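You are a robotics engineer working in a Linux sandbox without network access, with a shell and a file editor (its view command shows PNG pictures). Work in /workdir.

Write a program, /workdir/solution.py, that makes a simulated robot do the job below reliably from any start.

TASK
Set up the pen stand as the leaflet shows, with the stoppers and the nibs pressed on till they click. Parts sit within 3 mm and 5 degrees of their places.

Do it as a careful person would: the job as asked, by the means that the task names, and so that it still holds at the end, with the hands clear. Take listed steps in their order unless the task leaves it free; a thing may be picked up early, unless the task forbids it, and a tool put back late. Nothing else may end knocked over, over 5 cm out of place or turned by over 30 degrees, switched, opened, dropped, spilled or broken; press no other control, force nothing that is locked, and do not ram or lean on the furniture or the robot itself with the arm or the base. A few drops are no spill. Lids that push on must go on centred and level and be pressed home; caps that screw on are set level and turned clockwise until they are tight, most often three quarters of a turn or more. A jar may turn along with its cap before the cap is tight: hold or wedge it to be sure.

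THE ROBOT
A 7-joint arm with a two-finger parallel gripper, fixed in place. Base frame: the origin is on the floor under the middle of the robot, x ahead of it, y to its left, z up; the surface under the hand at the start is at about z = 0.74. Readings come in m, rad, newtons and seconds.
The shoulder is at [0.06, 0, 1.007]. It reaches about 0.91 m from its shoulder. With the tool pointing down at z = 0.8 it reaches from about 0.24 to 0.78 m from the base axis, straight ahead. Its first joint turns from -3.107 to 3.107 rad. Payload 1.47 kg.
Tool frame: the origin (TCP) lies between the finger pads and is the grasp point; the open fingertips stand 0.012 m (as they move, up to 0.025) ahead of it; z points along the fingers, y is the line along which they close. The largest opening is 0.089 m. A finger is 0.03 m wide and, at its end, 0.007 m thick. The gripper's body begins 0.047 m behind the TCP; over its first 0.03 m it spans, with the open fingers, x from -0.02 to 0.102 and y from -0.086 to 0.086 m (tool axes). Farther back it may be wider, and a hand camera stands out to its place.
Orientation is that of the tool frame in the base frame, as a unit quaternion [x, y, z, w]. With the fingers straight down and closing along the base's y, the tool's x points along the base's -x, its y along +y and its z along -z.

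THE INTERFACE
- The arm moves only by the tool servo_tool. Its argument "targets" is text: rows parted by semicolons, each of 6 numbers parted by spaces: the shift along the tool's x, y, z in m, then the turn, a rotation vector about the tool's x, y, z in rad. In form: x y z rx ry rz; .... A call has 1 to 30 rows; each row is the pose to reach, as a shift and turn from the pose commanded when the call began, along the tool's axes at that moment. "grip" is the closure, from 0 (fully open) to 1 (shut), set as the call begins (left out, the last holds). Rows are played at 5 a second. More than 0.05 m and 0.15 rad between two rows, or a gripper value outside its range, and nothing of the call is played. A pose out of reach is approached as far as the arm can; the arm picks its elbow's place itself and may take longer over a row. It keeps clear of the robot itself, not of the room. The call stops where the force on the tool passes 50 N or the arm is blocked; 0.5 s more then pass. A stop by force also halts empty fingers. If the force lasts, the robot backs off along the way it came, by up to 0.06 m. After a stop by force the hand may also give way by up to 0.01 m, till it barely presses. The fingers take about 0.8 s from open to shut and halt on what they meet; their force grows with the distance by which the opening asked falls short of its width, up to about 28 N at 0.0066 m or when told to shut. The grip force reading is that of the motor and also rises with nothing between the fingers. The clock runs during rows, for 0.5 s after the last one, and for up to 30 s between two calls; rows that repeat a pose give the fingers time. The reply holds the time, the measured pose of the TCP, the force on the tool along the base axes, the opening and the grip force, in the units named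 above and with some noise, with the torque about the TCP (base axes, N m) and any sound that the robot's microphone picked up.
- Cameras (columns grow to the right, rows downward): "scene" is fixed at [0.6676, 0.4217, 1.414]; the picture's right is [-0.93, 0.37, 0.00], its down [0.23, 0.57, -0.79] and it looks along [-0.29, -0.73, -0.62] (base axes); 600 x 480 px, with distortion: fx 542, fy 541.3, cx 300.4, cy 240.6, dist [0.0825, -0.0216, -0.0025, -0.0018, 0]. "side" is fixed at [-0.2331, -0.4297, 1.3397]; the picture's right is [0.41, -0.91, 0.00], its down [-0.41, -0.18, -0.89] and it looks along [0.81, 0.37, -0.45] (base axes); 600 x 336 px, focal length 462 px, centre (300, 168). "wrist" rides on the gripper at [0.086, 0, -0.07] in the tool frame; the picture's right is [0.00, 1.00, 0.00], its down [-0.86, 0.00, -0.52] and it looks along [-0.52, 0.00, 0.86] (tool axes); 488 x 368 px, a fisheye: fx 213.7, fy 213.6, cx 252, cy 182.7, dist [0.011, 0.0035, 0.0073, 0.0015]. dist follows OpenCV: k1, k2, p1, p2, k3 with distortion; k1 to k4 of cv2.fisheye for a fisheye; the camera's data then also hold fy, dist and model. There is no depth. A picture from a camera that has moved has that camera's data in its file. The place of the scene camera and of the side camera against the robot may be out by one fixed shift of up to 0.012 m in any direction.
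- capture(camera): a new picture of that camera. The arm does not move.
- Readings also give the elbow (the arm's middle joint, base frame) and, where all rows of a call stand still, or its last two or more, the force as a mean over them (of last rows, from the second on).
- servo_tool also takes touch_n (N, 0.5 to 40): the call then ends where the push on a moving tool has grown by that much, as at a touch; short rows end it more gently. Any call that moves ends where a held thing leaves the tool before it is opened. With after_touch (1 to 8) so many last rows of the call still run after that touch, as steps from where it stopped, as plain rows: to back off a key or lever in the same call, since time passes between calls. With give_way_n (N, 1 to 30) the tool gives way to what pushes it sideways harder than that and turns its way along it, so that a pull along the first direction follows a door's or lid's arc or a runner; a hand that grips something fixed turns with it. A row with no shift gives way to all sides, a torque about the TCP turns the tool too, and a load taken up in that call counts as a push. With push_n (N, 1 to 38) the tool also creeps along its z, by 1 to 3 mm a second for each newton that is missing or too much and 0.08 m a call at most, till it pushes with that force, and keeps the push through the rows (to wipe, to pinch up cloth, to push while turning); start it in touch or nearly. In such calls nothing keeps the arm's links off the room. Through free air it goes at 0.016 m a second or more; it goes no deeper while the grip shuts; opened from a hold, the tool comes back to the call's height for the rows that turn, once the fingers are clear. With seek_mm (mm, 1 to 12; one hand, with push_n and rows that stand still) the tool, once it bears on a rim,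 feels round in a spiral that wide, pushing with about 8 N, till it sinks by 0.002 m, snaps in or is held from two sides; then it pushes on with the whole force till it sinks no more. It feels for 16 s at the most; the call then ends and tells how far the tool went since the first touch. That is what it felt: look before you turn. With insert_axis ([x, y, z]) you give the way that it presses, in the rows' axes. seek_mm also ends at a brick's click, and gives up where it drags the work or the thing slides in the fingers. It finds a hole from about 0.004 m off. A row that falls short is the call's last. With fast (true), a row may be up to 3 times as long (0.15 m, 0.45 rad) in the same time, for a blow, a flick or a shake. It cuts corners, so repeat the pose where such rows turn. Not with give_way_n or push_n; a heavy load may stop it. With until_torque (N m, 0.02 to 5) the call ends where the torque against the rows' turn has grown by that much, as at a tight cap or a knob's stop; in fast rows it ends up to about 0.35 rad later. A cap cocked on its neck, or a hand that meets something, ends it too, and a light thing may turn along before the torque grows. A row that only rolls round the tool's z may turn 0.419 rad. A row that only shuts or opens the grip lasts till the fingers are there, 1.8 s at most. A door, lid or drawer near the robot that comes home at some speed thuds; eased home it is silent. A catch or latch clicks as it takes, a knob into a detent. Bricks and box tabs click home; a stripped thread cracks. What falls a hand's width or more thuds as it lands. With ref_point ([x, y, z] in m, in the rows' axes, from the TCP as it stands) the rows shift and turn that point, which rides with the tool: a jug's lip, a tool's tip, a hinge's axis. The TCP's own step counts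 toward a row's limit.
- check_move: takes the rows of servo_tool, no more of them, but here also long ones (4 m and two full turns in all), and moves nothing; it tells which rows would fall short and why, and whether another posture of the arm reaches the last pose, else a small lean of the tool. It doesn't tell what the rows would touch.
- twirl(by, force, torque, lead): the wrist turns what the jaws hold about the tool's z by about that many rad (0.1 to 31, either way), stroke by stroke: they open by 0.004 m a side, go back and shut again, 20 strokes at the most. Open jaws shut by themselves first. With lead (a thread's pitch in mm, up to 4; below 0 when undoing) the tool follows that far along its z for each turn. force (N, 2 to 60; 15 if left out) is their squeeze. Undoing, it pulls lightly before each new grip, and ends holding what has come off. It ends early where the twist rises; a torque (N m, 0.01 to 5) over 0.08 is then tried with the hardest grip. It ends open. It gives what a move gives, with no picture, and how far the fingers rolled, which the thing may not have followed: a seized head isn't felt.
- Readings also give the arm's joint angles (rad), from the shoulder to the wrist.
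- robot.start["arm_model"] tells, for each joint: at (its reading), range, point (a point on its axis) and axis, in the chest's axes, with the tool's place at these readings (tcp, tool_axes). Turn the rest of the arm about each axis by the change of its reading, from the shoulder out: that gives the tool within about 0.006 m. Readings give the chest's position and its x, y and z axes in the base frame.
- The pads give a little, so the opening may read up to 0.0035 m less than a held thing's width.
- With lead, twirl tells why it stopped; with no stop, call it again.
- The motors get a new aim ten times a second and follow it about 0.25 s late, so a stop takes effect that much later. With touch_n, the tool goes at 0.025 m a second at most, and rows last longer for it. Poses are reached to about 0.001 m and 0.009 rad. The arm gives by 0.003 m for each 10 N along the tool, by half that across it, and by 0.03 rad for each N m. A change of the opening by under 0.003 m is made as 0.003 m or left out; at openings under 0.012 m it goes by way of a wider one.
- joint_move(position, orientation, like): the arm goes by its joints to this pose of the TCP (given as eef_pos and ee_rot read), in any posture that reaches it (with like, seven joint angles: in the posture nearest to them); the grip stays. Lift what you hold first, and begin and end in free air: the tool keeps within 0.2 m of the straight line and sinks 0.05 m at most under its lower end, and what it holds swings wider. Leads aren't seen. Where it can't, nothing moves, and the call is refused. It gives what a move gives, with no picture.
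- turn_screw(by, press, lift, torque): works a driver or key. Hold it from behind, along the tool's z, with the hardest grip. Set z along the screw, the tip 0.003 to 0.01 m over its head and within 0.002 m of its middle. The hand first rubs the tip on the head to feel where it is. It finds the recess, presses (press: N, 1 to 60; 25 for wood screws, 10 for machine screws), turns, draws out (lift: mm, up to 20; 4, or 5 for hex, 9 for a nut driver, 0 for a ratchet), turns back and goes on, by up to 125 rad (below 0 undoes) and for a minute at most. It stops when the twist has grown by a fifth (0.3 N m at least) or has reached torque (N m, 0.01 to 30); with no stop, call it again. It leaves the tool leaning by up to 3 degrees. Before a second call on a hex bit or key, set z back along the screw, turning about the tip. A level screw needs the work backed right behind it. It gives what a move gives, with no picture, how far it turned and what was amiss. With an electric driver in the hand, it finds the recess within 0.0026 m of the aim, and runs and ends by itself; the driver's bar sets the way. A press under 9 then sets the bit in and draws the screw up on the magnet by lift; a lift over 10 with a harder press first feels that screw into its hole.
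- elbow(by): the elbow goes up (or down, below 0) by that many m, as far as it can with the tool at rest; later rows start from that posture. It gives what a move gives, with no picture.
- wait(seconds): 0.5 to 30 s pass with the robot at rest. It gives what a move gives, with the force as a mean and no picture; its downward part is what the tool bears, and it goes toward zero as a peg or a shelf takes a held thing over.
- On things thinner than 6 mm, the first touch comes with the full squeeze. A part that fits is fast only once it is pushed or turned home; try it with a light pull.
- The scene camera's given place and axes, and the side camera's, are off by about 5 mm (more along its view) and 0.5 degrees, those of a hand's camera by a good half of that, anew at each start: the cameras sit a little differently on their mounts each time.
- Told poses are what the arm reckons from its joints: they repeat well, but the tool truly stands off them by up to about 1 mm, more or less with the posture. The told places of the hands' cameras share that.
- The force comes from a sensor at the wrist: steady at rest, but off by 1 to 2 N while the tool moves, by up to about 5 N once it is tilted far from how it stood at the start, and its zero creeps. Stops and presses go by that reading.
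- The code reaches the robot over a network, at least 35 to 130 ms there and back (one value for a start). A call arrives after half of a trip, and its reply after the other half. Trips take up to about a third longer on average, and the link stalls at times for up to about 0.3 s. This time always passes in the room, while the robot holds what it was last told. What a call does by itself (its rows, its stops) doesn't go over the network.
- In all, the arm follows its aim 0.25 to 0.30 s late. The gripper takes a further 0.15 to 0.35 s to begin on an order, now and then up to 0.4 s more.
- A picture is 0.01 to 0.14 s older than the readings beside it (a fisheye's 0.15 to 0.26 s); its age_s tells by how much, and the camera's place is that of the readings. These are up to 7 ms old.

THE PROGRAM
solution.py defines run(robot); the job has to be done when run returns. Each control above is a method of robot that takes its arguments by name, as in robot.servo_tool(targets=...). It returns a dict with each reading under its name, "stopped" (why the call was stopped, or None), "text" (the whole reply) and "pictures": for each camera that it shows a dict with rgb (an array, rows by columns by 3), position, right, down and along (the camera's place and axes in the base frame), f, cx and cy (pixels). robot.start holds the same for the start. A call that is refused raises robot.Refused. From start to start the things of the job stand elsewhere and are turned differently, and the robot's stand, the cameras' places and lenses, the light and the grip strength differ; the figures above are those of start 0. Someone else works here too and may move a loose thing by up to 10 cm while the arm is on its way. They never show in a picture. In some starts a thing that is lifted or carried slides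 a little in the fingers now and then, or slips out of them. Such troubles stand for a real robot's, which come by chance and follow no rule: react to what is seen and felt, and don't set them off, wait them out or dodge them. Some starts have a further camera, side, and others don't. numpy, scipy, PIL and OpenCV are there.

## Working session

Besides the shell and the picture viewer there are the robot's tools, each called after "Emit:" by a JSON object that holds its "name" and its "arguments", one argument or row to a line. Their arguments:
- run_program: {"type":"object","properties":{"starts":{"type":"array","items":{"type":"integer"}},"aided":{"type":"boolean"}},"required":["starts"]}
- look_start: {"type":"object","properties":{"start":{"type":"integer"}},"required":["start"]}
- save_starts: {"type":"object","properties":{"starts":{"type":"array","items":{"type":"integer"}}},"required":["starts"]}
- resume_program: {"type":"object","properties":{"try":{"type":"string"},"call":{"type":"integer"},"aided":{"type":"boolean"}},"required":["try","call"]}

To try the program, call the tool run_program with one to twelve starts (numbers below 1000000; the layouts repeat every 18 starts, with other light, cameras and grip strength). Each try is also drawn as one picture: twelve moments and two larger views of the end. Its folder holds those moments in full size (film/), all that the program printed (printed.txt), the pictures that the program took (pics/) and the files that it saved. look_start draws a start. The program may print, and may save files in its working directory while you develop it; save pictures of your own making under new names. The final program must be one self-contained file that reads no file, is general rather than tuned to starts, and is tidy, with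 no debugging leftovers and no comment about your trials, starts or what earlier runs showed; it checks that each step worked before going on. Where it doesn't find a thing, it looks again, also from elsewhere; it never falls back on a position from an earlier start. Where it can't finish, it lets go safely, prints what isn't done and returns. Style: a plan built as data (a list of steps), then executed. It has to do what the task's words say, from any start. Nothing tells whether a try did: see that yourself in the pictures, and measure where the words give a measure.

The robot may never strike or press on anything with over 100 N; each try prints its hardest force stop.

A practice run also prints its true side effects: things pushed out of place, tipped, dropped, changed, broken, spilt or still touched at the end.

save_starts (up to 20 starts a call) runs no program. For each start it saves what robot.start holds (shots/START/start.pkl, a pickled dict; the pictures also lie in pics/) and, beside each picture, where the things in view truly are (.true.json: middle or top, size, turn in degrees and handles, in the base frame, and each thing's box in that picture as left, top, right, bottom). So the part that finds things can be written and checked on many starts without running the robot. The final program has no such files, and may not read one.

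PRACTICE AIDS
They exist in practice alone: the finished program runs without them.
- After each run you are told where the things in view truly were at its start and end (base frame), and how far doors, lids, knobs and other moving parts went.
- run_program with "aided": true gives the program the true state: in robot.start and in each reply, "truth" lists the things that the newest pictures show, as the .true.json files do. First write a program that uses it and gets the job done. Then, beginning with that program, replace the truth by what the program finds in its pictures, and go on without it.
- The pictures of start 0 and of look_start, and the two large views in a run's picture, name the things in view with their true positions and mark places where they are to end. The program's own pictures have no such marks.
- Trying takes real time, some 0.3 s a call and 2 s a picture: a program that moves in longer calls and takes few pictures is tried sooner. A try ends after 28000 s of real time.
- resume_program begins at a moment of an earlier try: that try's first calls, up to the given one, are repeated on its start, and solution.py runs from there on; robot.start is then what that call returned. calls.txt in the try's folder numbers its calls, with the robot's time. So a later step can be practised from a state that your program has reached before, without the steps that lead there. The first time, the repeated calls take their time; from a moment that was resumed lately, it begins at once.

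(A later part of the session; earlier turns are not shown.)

Emit:
{"name": "run_program", "arguments": {
  "starts": [292,293,294,295,296,297,298,299,300,301,302,303],
  "aided": true
}}

```text
start 292: the program ran to its end; ended at 598 s after 302 calls; force stops 0; side effects: none; picture: runs/043_start292/film.png
truly, at the start (base frame, m): slate stand base middle [0.643, 0.1, 0.779], turned 91.0 degrees; china inkwell middle [0.775, 0.047, 0.76], turned 126.0 degrees; black pen holder middle [0.639, -0.022, 0.82], turned 90.0 degrees; china inkwell middle [0.498, 0.254, 0.766], turned 145.0 degrees; red pen holder middle [0.689, -0.022, 0.82], turned 90.0 degrees; brass stopper middle [0.595, 0.279, 0.764], turned -13.0 degrees; gilt nib middle [0.539, -0.023, 0.799], turned -90.0 degrees; brass stopper middle [0.529, 0.134, 0.764], turned 100.0 degrees; gilt nib middle [0.589, -0.022, 0.799], turned -90.0 degrees
truly, at the end (base frame, m): slate stand base middle [0.643, 0.099, 0.779], turned 91.0 degrees; china inkwell middle [0.658, 0.129, 0.776], turned -98.0 degrees; black pen holder middle [0.613, 0.035, 0.838], turned 95.0 degrees; china inkwell middle [0.659, 0.069, 0.776], turned 118.0 degrees; red pen holder middle [0.612, 0.163, 0.838], turned 106.0 degrees; brass stopper middle [0.658, 0.129, 0.8], turned -33.0 degrees; gilt nib middle [0.612, 0.163, 0.913], turned 61.0 degrees; brass stopper middle [0.659, 0.069, 0.8], turned 87.0 degrees; gilt nib middle [0.613, 0.035, 0.913], turned 91.0 degrees; brown desk board middle [0.609, 0.122, 0.745], turned -90.0 degrees; nib block middle [0.614, -0.023, 0.768], turned -90.0 degrees
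Looking again: the nib is no longer between the fingers
Looking again: the nib is not where it was
The pen stand is set up.

start 293: the program ran to its end; ended at 1107 s after 434 calls; force stops 0; side effects: none; picture: runs/043_start293/film.png
truly, at the start (base frame, m): slate stand base middle [0.633, 0.28, 0.779], turned -62.0 degrees; china inkwell middle [0.491, 0.19, 0.766], turned 170.0 degrees; black pen holder middle [0.658, 0.051, 0.82], turned 97.0 degrees; china inkwell middle [0.497, 0.315, 0.766], turned 55.0 degrees; red pen holder middle [0.707, 0.057, 0.82], turned 97.0 degrees; brass stopper middle [0.506, 0.039, 0.764], turned 5.0 degrees; gilt nib middle [0.558, 0.04, 0.799], turned -83.0 degrees; brass stopper middle [0.557, 0.139, 0.764], turned -101.0 degrees; gilt nib middle [0.608, 0.045, 0.799], turned -83.0 degrees; clear pane middle [0.605, -0.445, 0.777], turned -90.0 degrees; clear pane middle [0.647, -0.445, 0.777], turned -90.0 degrees; clear pane middle [0.689, -0.445, 0.777], turned -90.0 degrees; backing board middle [0.73, -0.445, 0.777], turned -90.0 degrees; slotted pane stand middle [0.708, -0.445, 0.748], turned -90.0 degrees; backing board middle [0.772, -0.445, 0.777], turned -90.0 degrees; nib block middle [0.633, 0.048, 0.768], turned -83.0 degrees
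truly, at the end (base frame, m): slate stand base middle [0.633, 0.28, 0.779], turned -62.0 degrees; china inkwell middle [0.632, 0.246, 0.776], turned 124.0 degrees; black pen holder middle [0.63, 0.35, 0.838], turned 123.0 degrees; china inkwell middle [0.605, 0.299, 0.776], turned 50.0 degrees; red pen holder middle [0.689, 0.237, 0.838], turned 108.0 degrees; brass stopper middle [0.632, 0.246, 0.8], turned 23.0 degrees; gilt nib middle [0.63, 0.35, 0.913], turned -63.0 degrees; brass stopper middle [0.605, 0.299, 0.8], turned -85.0 degrees; gilt nib middle [0.749, 0.168, 0.744], turned -175.0 degrees; nib block middle [0.633, 0.048, 0.768], turned -83.0 degrees; brown desk board middle [0.611, 0.192, 0.745], turned -83.0 degrees
Looking again: the nib is no longer between the fingers
Looking again: the nib is no longer between the fingers
Looking again: no nib can be reached
Looking again: no nib can be reached
Looking again: no nib can be reached
Looking again: no nib can be reached
Looking again: no nib can be reached
Looking again: no nib can be reached
Looking again: no nib can be reached
Looking again: no nib can be reached
Not done: right nib

start 294: the program ran to its end; ended at 873 s after 447 calls; force stops 0; side effects: none; picture: runs/043_start294/film.png
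truly, at the start (base frame, m): slate stand base middle [0.625, -0.122, 0.779], turned -144.0 degrees; china inkwell middle [0.44, 0.026, 0.76], turned -139.0 degrees; black pen holder middle [0.492, -0.198, 0.82], turned 47.0 degrees; china inkwell middle [0.72, -0.018, 0.766], turned 47.0 degrees; red pen holder middle [0.529, -0.232, 0.82], turned 47.0 degrees; brass stopper middle [0.782, -0.053, 0.756], turned 140.0 degrees; gilt nib middle [0.419, -0.13, 0.799], turned -133.0 degrees; brass stopper middle [0.539, -0.029, 0.764], turned 78.0 degrees; gilt nib middle [0.455, -0.164, 0.799], turned -133.0 degrees; brown desk board middle [0.568, -0.071, 0.745], turned -133.0 degrees; nib block middle [0.474, -0.181, 0.768], turned -133.0 degrees
truly, at the end (base frame, m): slate stand base middle [0.625, -0.122, 0.779], turned -144.0 degrees; china inkwell middle [0.591, -0.127, 0.776], turned 80.0 degrees; black pen holder middle [0.694, -0.109, 0.838], turned 63.0 degrees; china inkwell middle [0.639, -0.091, 0.776], turned 38.0 degrees; red pen holder middle [0.591, -0.184, 0.838], turned 56.0 degrees; brass stopper middle [0.591, -0.127, 0.8], turned -18.0 degrees; gilt nib middle [0.694, -0.109, 0.913], turned 22.0 degrees; brass stopper middle [0.639, -0.091, 0.8], turned 96.0 degrees; gilt nib middle [0.591, -0.184, 0.913], turned -139.0 degrees; brown desk board middle [0.568, -0.071, 0.745], turned -133.0 degrees; nib block middle [0.473, -0.181, 0.768], turned -133.0 degrees
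Looking again: the stopper is not where it was
Looking again: the stopper is not where it was
Looking again: the nib is no longer between the fingers
Looking again: the nib is no longer between the fingers
The pen stand is set up.

start 295: the program ran to its end; ended at 597 s after 326 calls; force stops 0; side effects: none; picture: runs/043_start295/film.png
truly, at the start (base frame, m): slate stand base middle [0.634, 0.353, 0.779], turned -82.0 degrees; china inkwell middle [0.762, 0.308, 0.761], turned 93.0 degrees; black pen holder middle [0.649, 0.209, 0.82], turned 98.0 degrees; china inkwell middle [0.75, 0.485, 0.761], turned -66.0 degrees; red pen holder middle [0.698, 0.216, 0.82], turned 98.0 degrees; brass stopper middle [0.609, 0.504, 0.764], turned -161.0 degrees; gilt nib middle [0.55, 0.195, 0.799], turned -82.0 degrees; brass stopper middle [0.522, 0.315, 0.764], turned -76.0 degrees; gilt nib middle [0.599, 0.202, 0.799], turned -82.0 degrees; brown desk board middle [0.599, 0.348, 0.745], turned -82.0 degrees
truly, at the end (base frame, m): slate stand base middle [0.634, 0.353, 0.779], turned -82.0 degrees; china inkwell middle [0.614, 0.38, 0.776], turned 52.0 degrees; black pen holder middle [0.654, 0.421, 0.838], turned 112.0 degrees; china inkwell middle [0.622, 0.321, 0.776], turned -87.0 degrees; red pen holder middle [0.672, 0.294, 0.838], turned 108.0 degrees; brass stopper middle [0.622, 0.321, 0.8], turned -173.0 degrees; gilt nib middle [0.672, 0.294, 0.913], turned -67.0 degrees; brass stopper middle [0.614, 0.38, 0.8], turned -74.0 degrees; gilt nib middle [0.654, 0.421, 0.913], turned -83.0 degrees; nib block middle [0.624, 0.206, 0.768], turned -82.0 degrees; brown desk board middle [0.599, 0.348, 0.745], turned -82.0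 degrees
Looking again: the nib is no longer between the fingers
The pen stand is set up.

start 296: the program ran to its end; ended at 555 s after 306 calls; force stops 0; side effects: none; picture: runs/043_start296/film.png
truly, at the start (base frame, m): slate stand base middle [0.611, 0.213, 0.779], turned -91.0 degrees; china inkwell middle [0.59, 0.338, 0.766], turned 166.0 degrees; black pen holder middle [0.604, 0.068, 0.82], turned 89.0 degrees; china inkwell middle [0.687, 0.346, 0.766], turned -174.0 degrees; red pen holder middle [0.654, 0.067, 0.82], turned 89.0 degrees; brass stopper middle [0.416, 0.359, 0.751], turned 24.0 degrees; gilt nib middle [0.504, 0.07, 0.799], turned -91.0 degrees; brass stopper middle [0.475, 0.155, 0.764], turned -19.0 degrees; gilt nib middle [0.554, 0.069, 0.799], turned -91.0 degrees; brown desk board middle [0.576, 0.214, 0.745], turned -91.0 degrees; nib block middle [0.579, 0.069, 0.768], turned -91.0 degrees
truly, at the end (base frame, m): slate stand base middle [0.611, 0.213, 0.779], turned -91.0 degrees; china inkwell middle [0.595, 0.243, 0.776], turned 158.0 degrees; black pen holder middle [0.641, 0.276, 0.838], turned 104.0 degrees; china inkwell middle [0.594, 0.182, 0.776], turned -170.0 degrees; red pen holder middle [0.639, 0.149, 0.838], turned 99.0 degrees; brass stopper middle [0.594, 0.182, 0.8], turned 125.0 degrees; gilt nib middle [0.639, 0.149, 0.913], turned -92.0 degrees; brass stopper middle [0.595, 0.243, 0.8], turned -19.0 degrees; gilt nib middle [0.641, 0.276, 0.913], turned -90.0 degrees; nib block middle [0.579, 0.068, 0.768], turned -91.0 degrees; brown desk board middle [0.576, 0.213, 0.745], turned -91.0 degrees
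Looking again: the stopper is no longer between the fingers
Looking again: the nib is no longer between the fingers
The pen stand is set up.

start 297: the program ran to its end; ended at 827 s after 452 calls; force stops 0; side effects: none; picture: runs/043_start297/film.png
truly, at the start (base frame, m): slate stand base middle [0.652, 0.112, 0.779], turned -179.0 degrees; china inkwell middle [0.446, 0.227, 0.76], turned 105.0 degrees; black pen holder middle [0.653, 0.002, 0.82], turned 92.0 degrees; china inkwell middle [0.598, 0.316, 0.766], turned 18.0 degrees; red pen holder middle [0.703, 0.004, 0.82], turned 92.0 degrees; brass stopper middle [0.502, 0.142, 0.764], turned -51.0 degrees; gilt nib middle [0.553, 0.0, 0.799], turned -88.0 degrees; brass stopper middle [0.621, 0.235, 0.764], turned 27.0 degrees; gilt nib middle [0.603, 0.001, 0.799], turned -88.0 degrees; nib block middle [0.628, 0.002, 0.768], turned -88.0 degrees; brown desk board middle [0.618, 0.147, 0.745], turned -88.0 degrees
truly, at the end (base frame, m): slate stand base middle [0.652, 0.112, 0.779], turned -179.0 degrees; china inkwell middle [0.622, 0.127, 0.776], turned 4.0 degrees; black pen holder middle [0.717, 0.083, 0.838], turned 95.0 degrees; china inkwell middle [0.682, 0.128, 0.776], turned -1.0 degrees; red pen holder middle [0.589, 0.081, 0.838], turned 105.0 degrees; brass stopper middle [0.622, 0.127, 0.8], turned -63.0 degrees; gilt nib middle [0.589, 0.081, 0.913], turned -164.0 degrees; brass stopper middle [0.682, 0.128, 0.8], turned 14.0 degrees; gilt nib middle [0.717, 0.083, 0.913], turned -179.0 degrees; nib block middle [0.628, 0.002, 0.768], turned -88.0 degrees; brown desk board middle [0.618, 0.147, 0.745], turned -88.0 degrees
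Looking again: the nib is no longer between the fingers
Looking again: the nib is no longer between the fingers
Looking again: the nib is not where it was
Looking again: the nib does not go into its place
The pen stand is set up.

start 298: the program ran to its end; ended at 1293 s after 449 calls; force stops 0; side effects: ps nib0 on the floor; picture: runs/043_start298/film.png
truly, at the start (base frame, m): slate stand base middle [0.548, 0.205, 0.779], turned -90.0 degrees; china inkwell middle [0.485, 0.369, 0.766], turned -132.0 degrees; black pen holder middle [0.543, 0.06, 0.82], turned 90.0 degrees; china inkwell middle [0.676, 0.359, 0.76], turned -130.0 degrees; red pen holder middle [0.593, 0.06, 0.82], turned 90.0 degrees; brass stopper middle [0.642, 0.252, 0.764], turned 172.0 degrees; gilt nib middle [0.443, 0.06, 0.799], turned -90.0 degrees; brass stopper middle [0.425, 0.24, 0.764], turned -75.0 degrees; gilt nib middle [0.493, 0.06, 0.799], turned -90.0 degrees; nib block middle [0.518, 0.06, 0.768], turned -90.0 degrees; clear pane middle [0.505, -0.445, 0.777], turned -90.0 degrees; clear pane middle [0.547, -0.445, 0.777], turned -90.0 degrees; clear pane middle [0.589, -0.445, 0.777], turned -90.0 degrees; backing board middle [0.63, -0.445, 0.777], turned -90.0 degrees; slotted pane stand middle [0.608, -0.445, 0.748], turned -90.0 degrees; brown desk board middle [0.513, 0.205, 0.745], turned -90.0 degrees
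truly, at the end (base frame, m): slate stand base middle [0.548, 0.205, 0.779], turned -90.0 degrees; china inkwell middle [0.532, 0.235, 0.776], turned -145.0 degrees; black pen holder middle [0.578, 0.269, 0.838], turned 114.0 degrees; china inkwell middle [0.532, 0.175, 0.776], turned -166.0 degrees; red pen holder middle [0.578, 0.141, 0.838], turned 100.0 degrees; brass stopper middle [0.532, 0.175, 0.8], turned 167.0 degrees; gilt nib middle [0.207, 0.165, 0.004], turned 127.0 degrees; brass stopper middle [0.532, 0.235, 0.8], turned -81.0 degrees; gilt nib middle [0.578, 0.269, 0.913], turned -89.0 degrees; nib block middle [0.518, 0.06, 0.768], turned -90.0 degrees; brown desk board middle [0.513, 0.205, 0.745], turned -90.0 degrees; leaflet middle [0.808, 0.212, 0.873], turned -86.0 degrees
Looking again: the nib is no longer between the fingers
Looking again: the nib is no longer between the fingers
Looking again: no nib is in sight
Looking again: no nib is in sight
Looking again: no nib is in sight
Looking again: no nib is in sight
Looking again: the nib is not where it was
Looking again: the nib is not where it was
Looking again: there is no clear way for the hand
Not done: right nib

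start 299: the program ran to its end; ended at 990 s after 466 calls; force stops 0; side effects: none; picture: runs/043_start299/film.png
truly, at the start (base frame, m): slate stand base middle [0.577, 0.197, 0.779], turned 6.0 degrees; china inkwell middle [0.583, 0.379, 0.766], turned -68.0 degrees; black pen holder middle [0.548, 0.078, 0.82], turned 91.0 degrees; china inkwell middle [0.351, 0.21, 0.76], turned 102.0 degrees; red pen holder middle [0.598, 0.079, 0.82], turned 91.0 degrees; brass stopper middle [0.346, 0.373, 0.752], turned -73.0 degrees; gilt nib middle [0.448, 0.077, 0.799], turned -89.0 degrees; brass stopper middle [0.457, 0.318, 0.764], turned -115.0 degrees; gilt nib middle [0.498, 0.078, 0.799], turned -89.0 degrees; nib block middle [0.523, 0.078, 0.768], turned -89.0 degrees; brown desk board middle [0.517, 0.223, 0.745], turned -89.0 degrees
truly, at the end (base frame, m): slate stand base middle [0.577, 0.197, 0.779], turned 6.0 degrees; china inkwell middle [0.548, 0.178, 0.776], turned -82.0 degrees; black pen holder middle [0.51, 0.219, 0.838], turned 106.0 degrees; china inkwell middle [0.608, 0.184, 0.776], turned 139.0 degrees; red pen holder middle [0.637, 0.233, 0.838], turned 102.0 degrees; brass stopper middle [0.608, 0.184, 0.8], turned 149.0 degrees; gilt nib middle [0.51, 0.219, 0.913], turned -139.0 degrees; brass stopper middle [0.548, 0.178, 0.8], turned -137.0 degrees; gilt nib middle [0.637, 0.233, 0.913], turned 164.0 degrees; nib block middle [0.523, 0.078, 0.768], turned -89.0 degrees; brown desk board middle [0.517, 0.223, 0.745], turned -89.0 degrees
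Looking again: the nib is no longer between the fingers
Looking again: the nib is no longer between the fingers
Looking again: the nib is not where it was
The pen stand is set up.

start 300: the program ran to its end; ended at 975 s after 425 calls; force stops 0; side effects: none; picture: runs/043_start300/film.png
truly, at the start (base frame, m): slate stand base middle [0.639, 0.213, 0.779], turned -100.0 degrees; china inkwell middle [0.641, 0.377, 0.766], turned -96.0 degrees; black pen holder middle [0.609, 0.071, 0.82], turned 80.0 degrees; china inkwell middle [0.745, 0.342, 0.766], turned 174.0 degrees; red pen holder middle [0.658, 0.062, 0.82], turned 80.0 degrees; brass stopper middle [0.459, 0.375, 0.752], turned -75.0 degrees; gilt nib middle [0.51, 0.088, 0.799], turned -100.0 degrees; brass stopper middle [0.511, 0.163, 0.764], turned 104.0 degrees; gilt nib middle [0.559, 0.079, 0.799], turned -100.0 degrees
truly, at the end (base frame, m): slate stand base middle [0.639, 0.213, 0.779], turned -100.0 degrees; china inkwell middle [0.627, 0.245, 0.776], turned -107.0 degrees; black pen holder middle [0.679, 0.27, 0.838], turned 100.0 degrees; china inkwell middle [0.617, 0.186, 0.776], turned -154.0 degrees; red pen holder middle [0.657, 0.145, 0.838], turned 90.0 degrees; brass stopper middle [0.617, 0.186, 0.8], turned -124.0 degrees; gilt nib middle [0.657, 0.145, 0.913], turned -78.0 degrees; brass stopper middle [0.627, 0.245, 0.8], turned 105.0 degrees; gilt nib middle [0.679, 0.27, 0.913], turned -101.0 degrees; nib block middle [0.584, 0.075, 0.768], turned -100.0 degrees; brown desk board middle [0.604, 0.219, 0.745], turned -100.0 degrees
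Looking again: the nib is no longer between the fingers
Looking again: the nib is no longer between the fingers
Looking again: the fingers met something over the nib
Looking again: the fingers met something over the nib
Looking again: the fingers met something over the nib
Looking again: the fingers met something over the nib
Looking again: the fingers met something over the nib
The pen stand is set up.

start 301: the program ran to its end; ended at 560 s after 330 calls; force stops 0; side effects: none; picture: runs/043_start301/film.png
truly, at the start (base frame, m): slate stand base middle [0.494, 0.218, 0.779], turned -83.0 degrees; china inkwell middle [0.348, 0.354, 0.766], turned 104.0 degrees; black pen holder middle [0.508, 0.074, 0.82], turned 97.0 degrees; china inkwell middle [0.441, 0.372, 0.766], turned 10.0 degrees; red pen holder middle [0.557, 0.08, 0.82], turned 97.0 degrees; brass stopper middle [0.291, 0.192, 0.752], turned 103.0 degrees; gilt nib middle [0.408, 0.061, 0.799], turned -83.0 degrees; brass stopper middle [0.398, 0.267, 0.764], turned -142.0 degrees; gilt nib middle [0.458, 0.067, 0.799], turned -83.0 degrees; brown desk board middle [0.459, 0.214, 0.745], turned -83.0 degrees; nib block middle [0.483, 0.07, 0.768], turned -83.0 degrees; leaflet middle [0.774, 0.279, 0.873], turned -88.0 degrees
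truly, at the end (base frame, m): slate stand base middle [0.494, 0.218, 0.779], turned -83.0 degrees; china inkwell middle [0.482, 0.186, 0.776], turned 107.0 degrees; black pen holder middle [0.515, 0.285, 0.838], turned 122.0 degrees; china inkwell middle [0.474, 0.245, 0.776], turned -3.0 degrees; red pen holder middle [0.531, 0.159, 0.838], turned 107.0 degrees; brass stopper middle [0.482, 0.186, 0.8], turned 73.0 degrees; gilt nib middle [0.531, 0.159, 0.913], turned 101.0 degrees; brass stopper middle [0.474, 0.245, 0.8], turned -161.0 degrees; gilt nib middle [0.515, 0.285, 0.913], turned -83.0 degrees; nib block middle [0.483, 0.07, 0.768], turned -83.0 degrees; brown desk board middle [0.459, 0.214, 0.745], turned -83.0 degrees; leaflet middle [0.774, 0.279, 0.873], turned -88.0 degrees
Looking again: the nib is no longer between the fingers
The pen stand is set up.

start 302: the program ran to its end; ended at 1153 s after 451 calls; force stops 0; side effects: none; picture: runs/043_start302/film.png
truly, at the start (base frame, m): slate stand base middle [0.598, 0.158, 0.779], turned -90.0 degrees; china inkwell middle [0.724, 0.258, 0.76], turned -51.0 degrees; black pen holder middle [0.592, 0.013, 0.82], turned 90.0 degrees; china inkwell middle [0.389, 0.158, 0.76], turned -104.0 degrees; red pen holder middle [0.642, 0.013, 0.82], turned 90.0 degrees; brass stopper middle [0.496, 0.313, 0.764], turned 72.0 degrees; gilt nib middle [0.492, 0.014, 0.799], turned -90.0 degrees; brass stopper middle [0.493, 0.106, 0.764], turned -149.0 degrees; gilt nib middle [0.542, 0.014, 0.799], turned -90.0 degrees; brown desk board middle [0.563, 0.159, 0.745], turned -90.0 degrees; nib block middle [0.567, 0.014, 0.768], turned -90.0 degrees
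truly, at the end (base frame, m): slate stand base middle [0.598, 0.158, 0.779], turned -90.0 degrees; china inkwell middle [0.581, 0.128, 0.776], turned 66.0 degrees; black pen holder middle [0.628, 0.222, 0.838], turned 124.0 degrees; china inkwell middle [0.581, 0.189, 0.776], turned 107.0 degrees; red pen holder middle [0.627, 0.094, 0.838], turned 99.0 degrees; brass stopper middle [0.581, 0.128, 0.8], turned 55.0 degrees; gilt nib middle [0.628, 0.222, 0.913], turned -99.0 degrees; brass stopper middle [0.581, 0.189, 0.8], turned -149.0 degrees; gilt nib middle [0.613, 0.187, 0.778], turned -33.0 degrees; nib block middle [0.567, 0.014, 0.768], turned -90.0 degrees; brown desk board middle [0.563, 0.159, 0.745], turned -90.0 degrees
Looking again: the stopper is not where it was
Looking again: the nib is no longer between the fingers
Looking again: the nib is no longer between the fingers
Looking again: no nib can be reached
Looking again: no nib can be reached
Looking again: the nib is not where it was
Looking again: no nib can be reached
Looking again: no nib can be reached
Looking again: no nib can be reached
Looking again: no nib can be reached
Looking again: no nib can be reached
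Looking again: no nib can be reached
Not done: right nib

start 303: the program ran to its end; ended at 1968 s after 683 calls; force stops 0; side effects: none; picture: runs/043_start303/film.png
truly, at the start (base frame, m): slate stand base middle [0.595, 0.221, 0.779], turned -93.0 degrees; china inkwell middle [0.386, 0.202, 0.761], turned -93.0 degrees; black pen holder middle [0.582, 0.077, 0.82], turned 87.0 degrees; china inkwell middle [0.689, 0.345, 0.766], turned 121.0 degrees; red pen holder middle [0.632, 0.074, 0.82], turned 87.0 degrees; brass stopper middle [0.457, 0.34, 0.764], turned -177.0 degrees; gilt nib middle [0.482, 0.082, 0.799], turned -93.0 degrees; brass stopper middle [0.495, 0.244, 0.764], turned -29.0 degrees; gilt nib middle [0.532, 0.079, 0.799], turned -93.0 degrees; clear pane middle [0.555, -0.445, 0.777], turned -90.0 degrees; clear pane middle [0.597, -0.445, 0.777], turned -90.0 degrees; clear pane middle [0.639, -0.445, 0.777], turned -90.0 degrees
truly, at the end (base frame, m): slate stand base middle [0.595, 0.221, 0.779], turned -93.0 degrees; china inkwell middle [0.577, 0.192, 0.776], turned -175.0 degrees; black pen holder middle [0.629, 0.283, 0.838], turned 107.0 degrees; china inkwell middle [0.58, 0.251, 0.776], turned 118.0 degrees; red pen holder middle [0.622, 0.155, 0.838], turned 96.0 degrees; brass stopper middle [0.577, 0.192, 0.8], turned 161.0 degrees; gilt nib middle [0.466, 0.091, 0.784], turned -33.0 degrees; brass stopper middle [0.58, 0.251, 0.8], turned -31.0 degrees; gilt nib middle [0.629, 0.283, 0.913], turned -158.0 degrees; nib block middle [0.547, 0.082, 0.768], turned -95.0 degrees; brown desk board middle [0.56, 0.223, 0.745], turned -93.0 degrees
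Looking again: the nib is no longer between the fingers
Looking again: the nib is no longer between the fingers
Looking again: the nib is not where it was
Looking again: the nib is not where it was
Looking again: the nib is not where it was
Looking again: the nib is not where it was
Looking again: the nib is not where it was
Looking again: the nib is not where it was
Looking again: no nib is in sight
Looking again: no nib is in sight
Looking again: no nib is in sight
Looking again: no nib is in sight
Looking again: no nib is in sight
Looking again: no nib is in sight
Looking again: the nib is not where it was
Not done: right nib
```

```bash
cd /workdir; cat dev/logwrap.py | head -80; ls runs | tail -15; wc -l src/*.py
```

```text
# ---- development logging (not part of the final program)
import pickle as _pk, time as _time, traceback as _tb
_LOG = []
_TR = open('trace.txt', 'w')
_ST = dict(n=0, depth=0, truth=None, tag='', t0=_time.time())
_KINDS = {'slate stand base': 'base', 'brown desk board': 'board', 'nib block': 'block', 'china inkwell': 'inkwell',
          'brass stopper': 'stopper', 'black pen holder': 'black holder', 'red pen holder': 'red holder', 'gilt nib': 'nib'}
def _log(*a): print(' ' * _ST['depth'] + ' '.join(map(str, a)), file=_TR, flush=True)
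def _v(p, k=1000, d=1): return '(' + ' '.join('%.*f' % (d, x * k) for x in p) + ')'
def _th(t):
    s = '%s@%s t%.1f h%.0f' % (t.kind, _v(t.middle), t.pose.tilt / DEG, heading(t.pose.R[:, 0] if t.standing else t.pose.axis) / DEG)
    tr = [u for u in _ST['truth'] or [] if _KINDS.get(u['name']) == t.kind]
    if tr and t.kind not in ('base', 'board'):
        u = min(tr, key=lambda u: norm(u['centre'] - t.middle))
        s += ' [err%s t%s y%.0f]' % (_v(t.middle - u['centre']), u['tilt'], u['yaw'])
    return s
class _Robot:
    def __init__(s, r): s._r, s.start, s.Refused = r, r.start, r.Refused
    def __getattr__(s, name):
        def call(**kw):
            _ST['n'] += 1
            o = getattr(s._r, name)(**kw)
            if name == 'capture':
                _ST['truth'] = o.get('truth')
                d = {k: v for k, v in o['pictures'][kw['camera']].items() if k != 'rgb'}
                a = _ST['arm']
                d.update(p=a.tool.p, R=a.tool.R, gap=a.gap, truth=o.get('truth'), cam=kw['camera'], tag=_ST['tag'], n=_ST['n'])
                _LOG.append(d); _log('#%d capture' % _ST['n'])
            elif 'eef_pos' in o:
                R = Rotation.from_quat(o['ee_rot']).as_matrix()
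                snd = [l for l in o['text'].splitlines() if l.startswith('heard')]
                _log('#%d t%.0f r%s %s %s lean%.0f j%s F%s gap%.1f gf%.0f %s %s' % (
                    _ST['n'], o['time'], kw['targets'].count(';') + 1 if 'targets' in kw else name, ' '.join('%s=%.3g' % e for e in kw.items() if isinstance(e[1], (int, float))),
                    _v(o['eef_pos']), angle(R[:, 2], -Z) / DEG, _v(np.array(o['joint angles'])[[2, 4, 5, 6]], 1, 1), _v(o['ft_force'], 1), o['finger_gap'] * 1000, o['gripper_force'],
                    (o['stopped'] or '')[:70], snd or ''))
            else:
                _log('#%d %s %s' % (_ST['n'], name, o['text'][:300]))
            return o
        return call
def _show(x):
    if isinstance(x, Thing): return _th(x)
    if isinstance(x, Pose): return _v(x.p) + 't%.0f' % (x.tilt / DEG)
    if isinstance(x, Step): return x.name
    if isinstance(x, Transfer): return 'T(cost %.1f pick %s place %s goal %s w%.1f)' % (x.cost, _show(x.pick), _show(x.place), _show(x.goal), x.hold.width * 1000)
    if isinstance(x, (float, np.floating)): return '%.3f' % x
    if isinstance(x, (bool, np.bool_, str, int)): return str(x)
    if isinstance(x, tuple): return ' '.join(_show(e) for e in x)
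    return ''
def _trace(name):
    f = getattr(Worker, name)
    def g(self, *a, **kw):
        _log('>', name, _show(a), 'cpu%.0f' % (_time.time() - _ST['t0'])); _ST['depth'] += 1; old = _ST['tag']; _ST['tag'] = name
        try:
            r = f(self, *a, **kw)
            if _show(r): _log('=', _show(r))
            if name == 'survey' and _ST.pop('resumed', False): self.pressed |= set(self.scene.placed)
            if name == 'survey':
                _log('mount', _v(self.arm.camera.mount.p), _v(turn_of(self.arm.camera.mount.R), 1 / DEG, 2), 'placed', list(self.scene.placed), 'complete', self.scene.complete)
                for t in self.scene.things: _log(_th(t))
            if name in ('inspect_hold', 'take') and self.part: _log('hold', _v(self.hold.pose.p), _v(self.hold.pose.axis, 1, 3), _th(self.part))
            return r
        except Trouble as e:
            _log('! ', e); raise
        finally:
            _ST['depth'] -= 1; _ST['tag'] = old
    setattr(Worker, name, g)
for _n in vars(Worker).copy():
    if not _n.startswith('_') and _n not in ('obstacles', 'load', 'check_grip', 'follow', 'lower', 'move', 'settle', 'travel', 'rise', 'look_from', 'aim', 'done', 'work', 'look_for_board', 'reporting', 'hold_is_known', 'has_room', 'grips', 'miss'):
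        _trace(_n)
_confirm, _refit, _check = confirm, refit, colour_check
def refit(thing, views, *a, **kw):
    before = thing.pose
    r = _refit(thing, views, *a, **kw)
    _ST['edges'] = r
    if len(views) == 1: _log('refit %.2f moved%s' % (r, _v(thing.pose.p - before.p)), _th(thing))
    return r
def colour_check(thing, views, *a):
    r = _check(thing, views, *a)
040_start287
041_start288
042_start288
043_start292
043_start293
043_start294
043_start295
043_start296
043_start297
043_start298
043_start299
043_start300
043_start301
043_start302
043_start303
   360 src/10_shapes.py
   189 src/20_view.py
   425 src/25_find.py
   121 src/27_scene.py
   147 src/30_arm.py
   294 src/40_plan.py
   521 src/50_job.py
  2057 total
```

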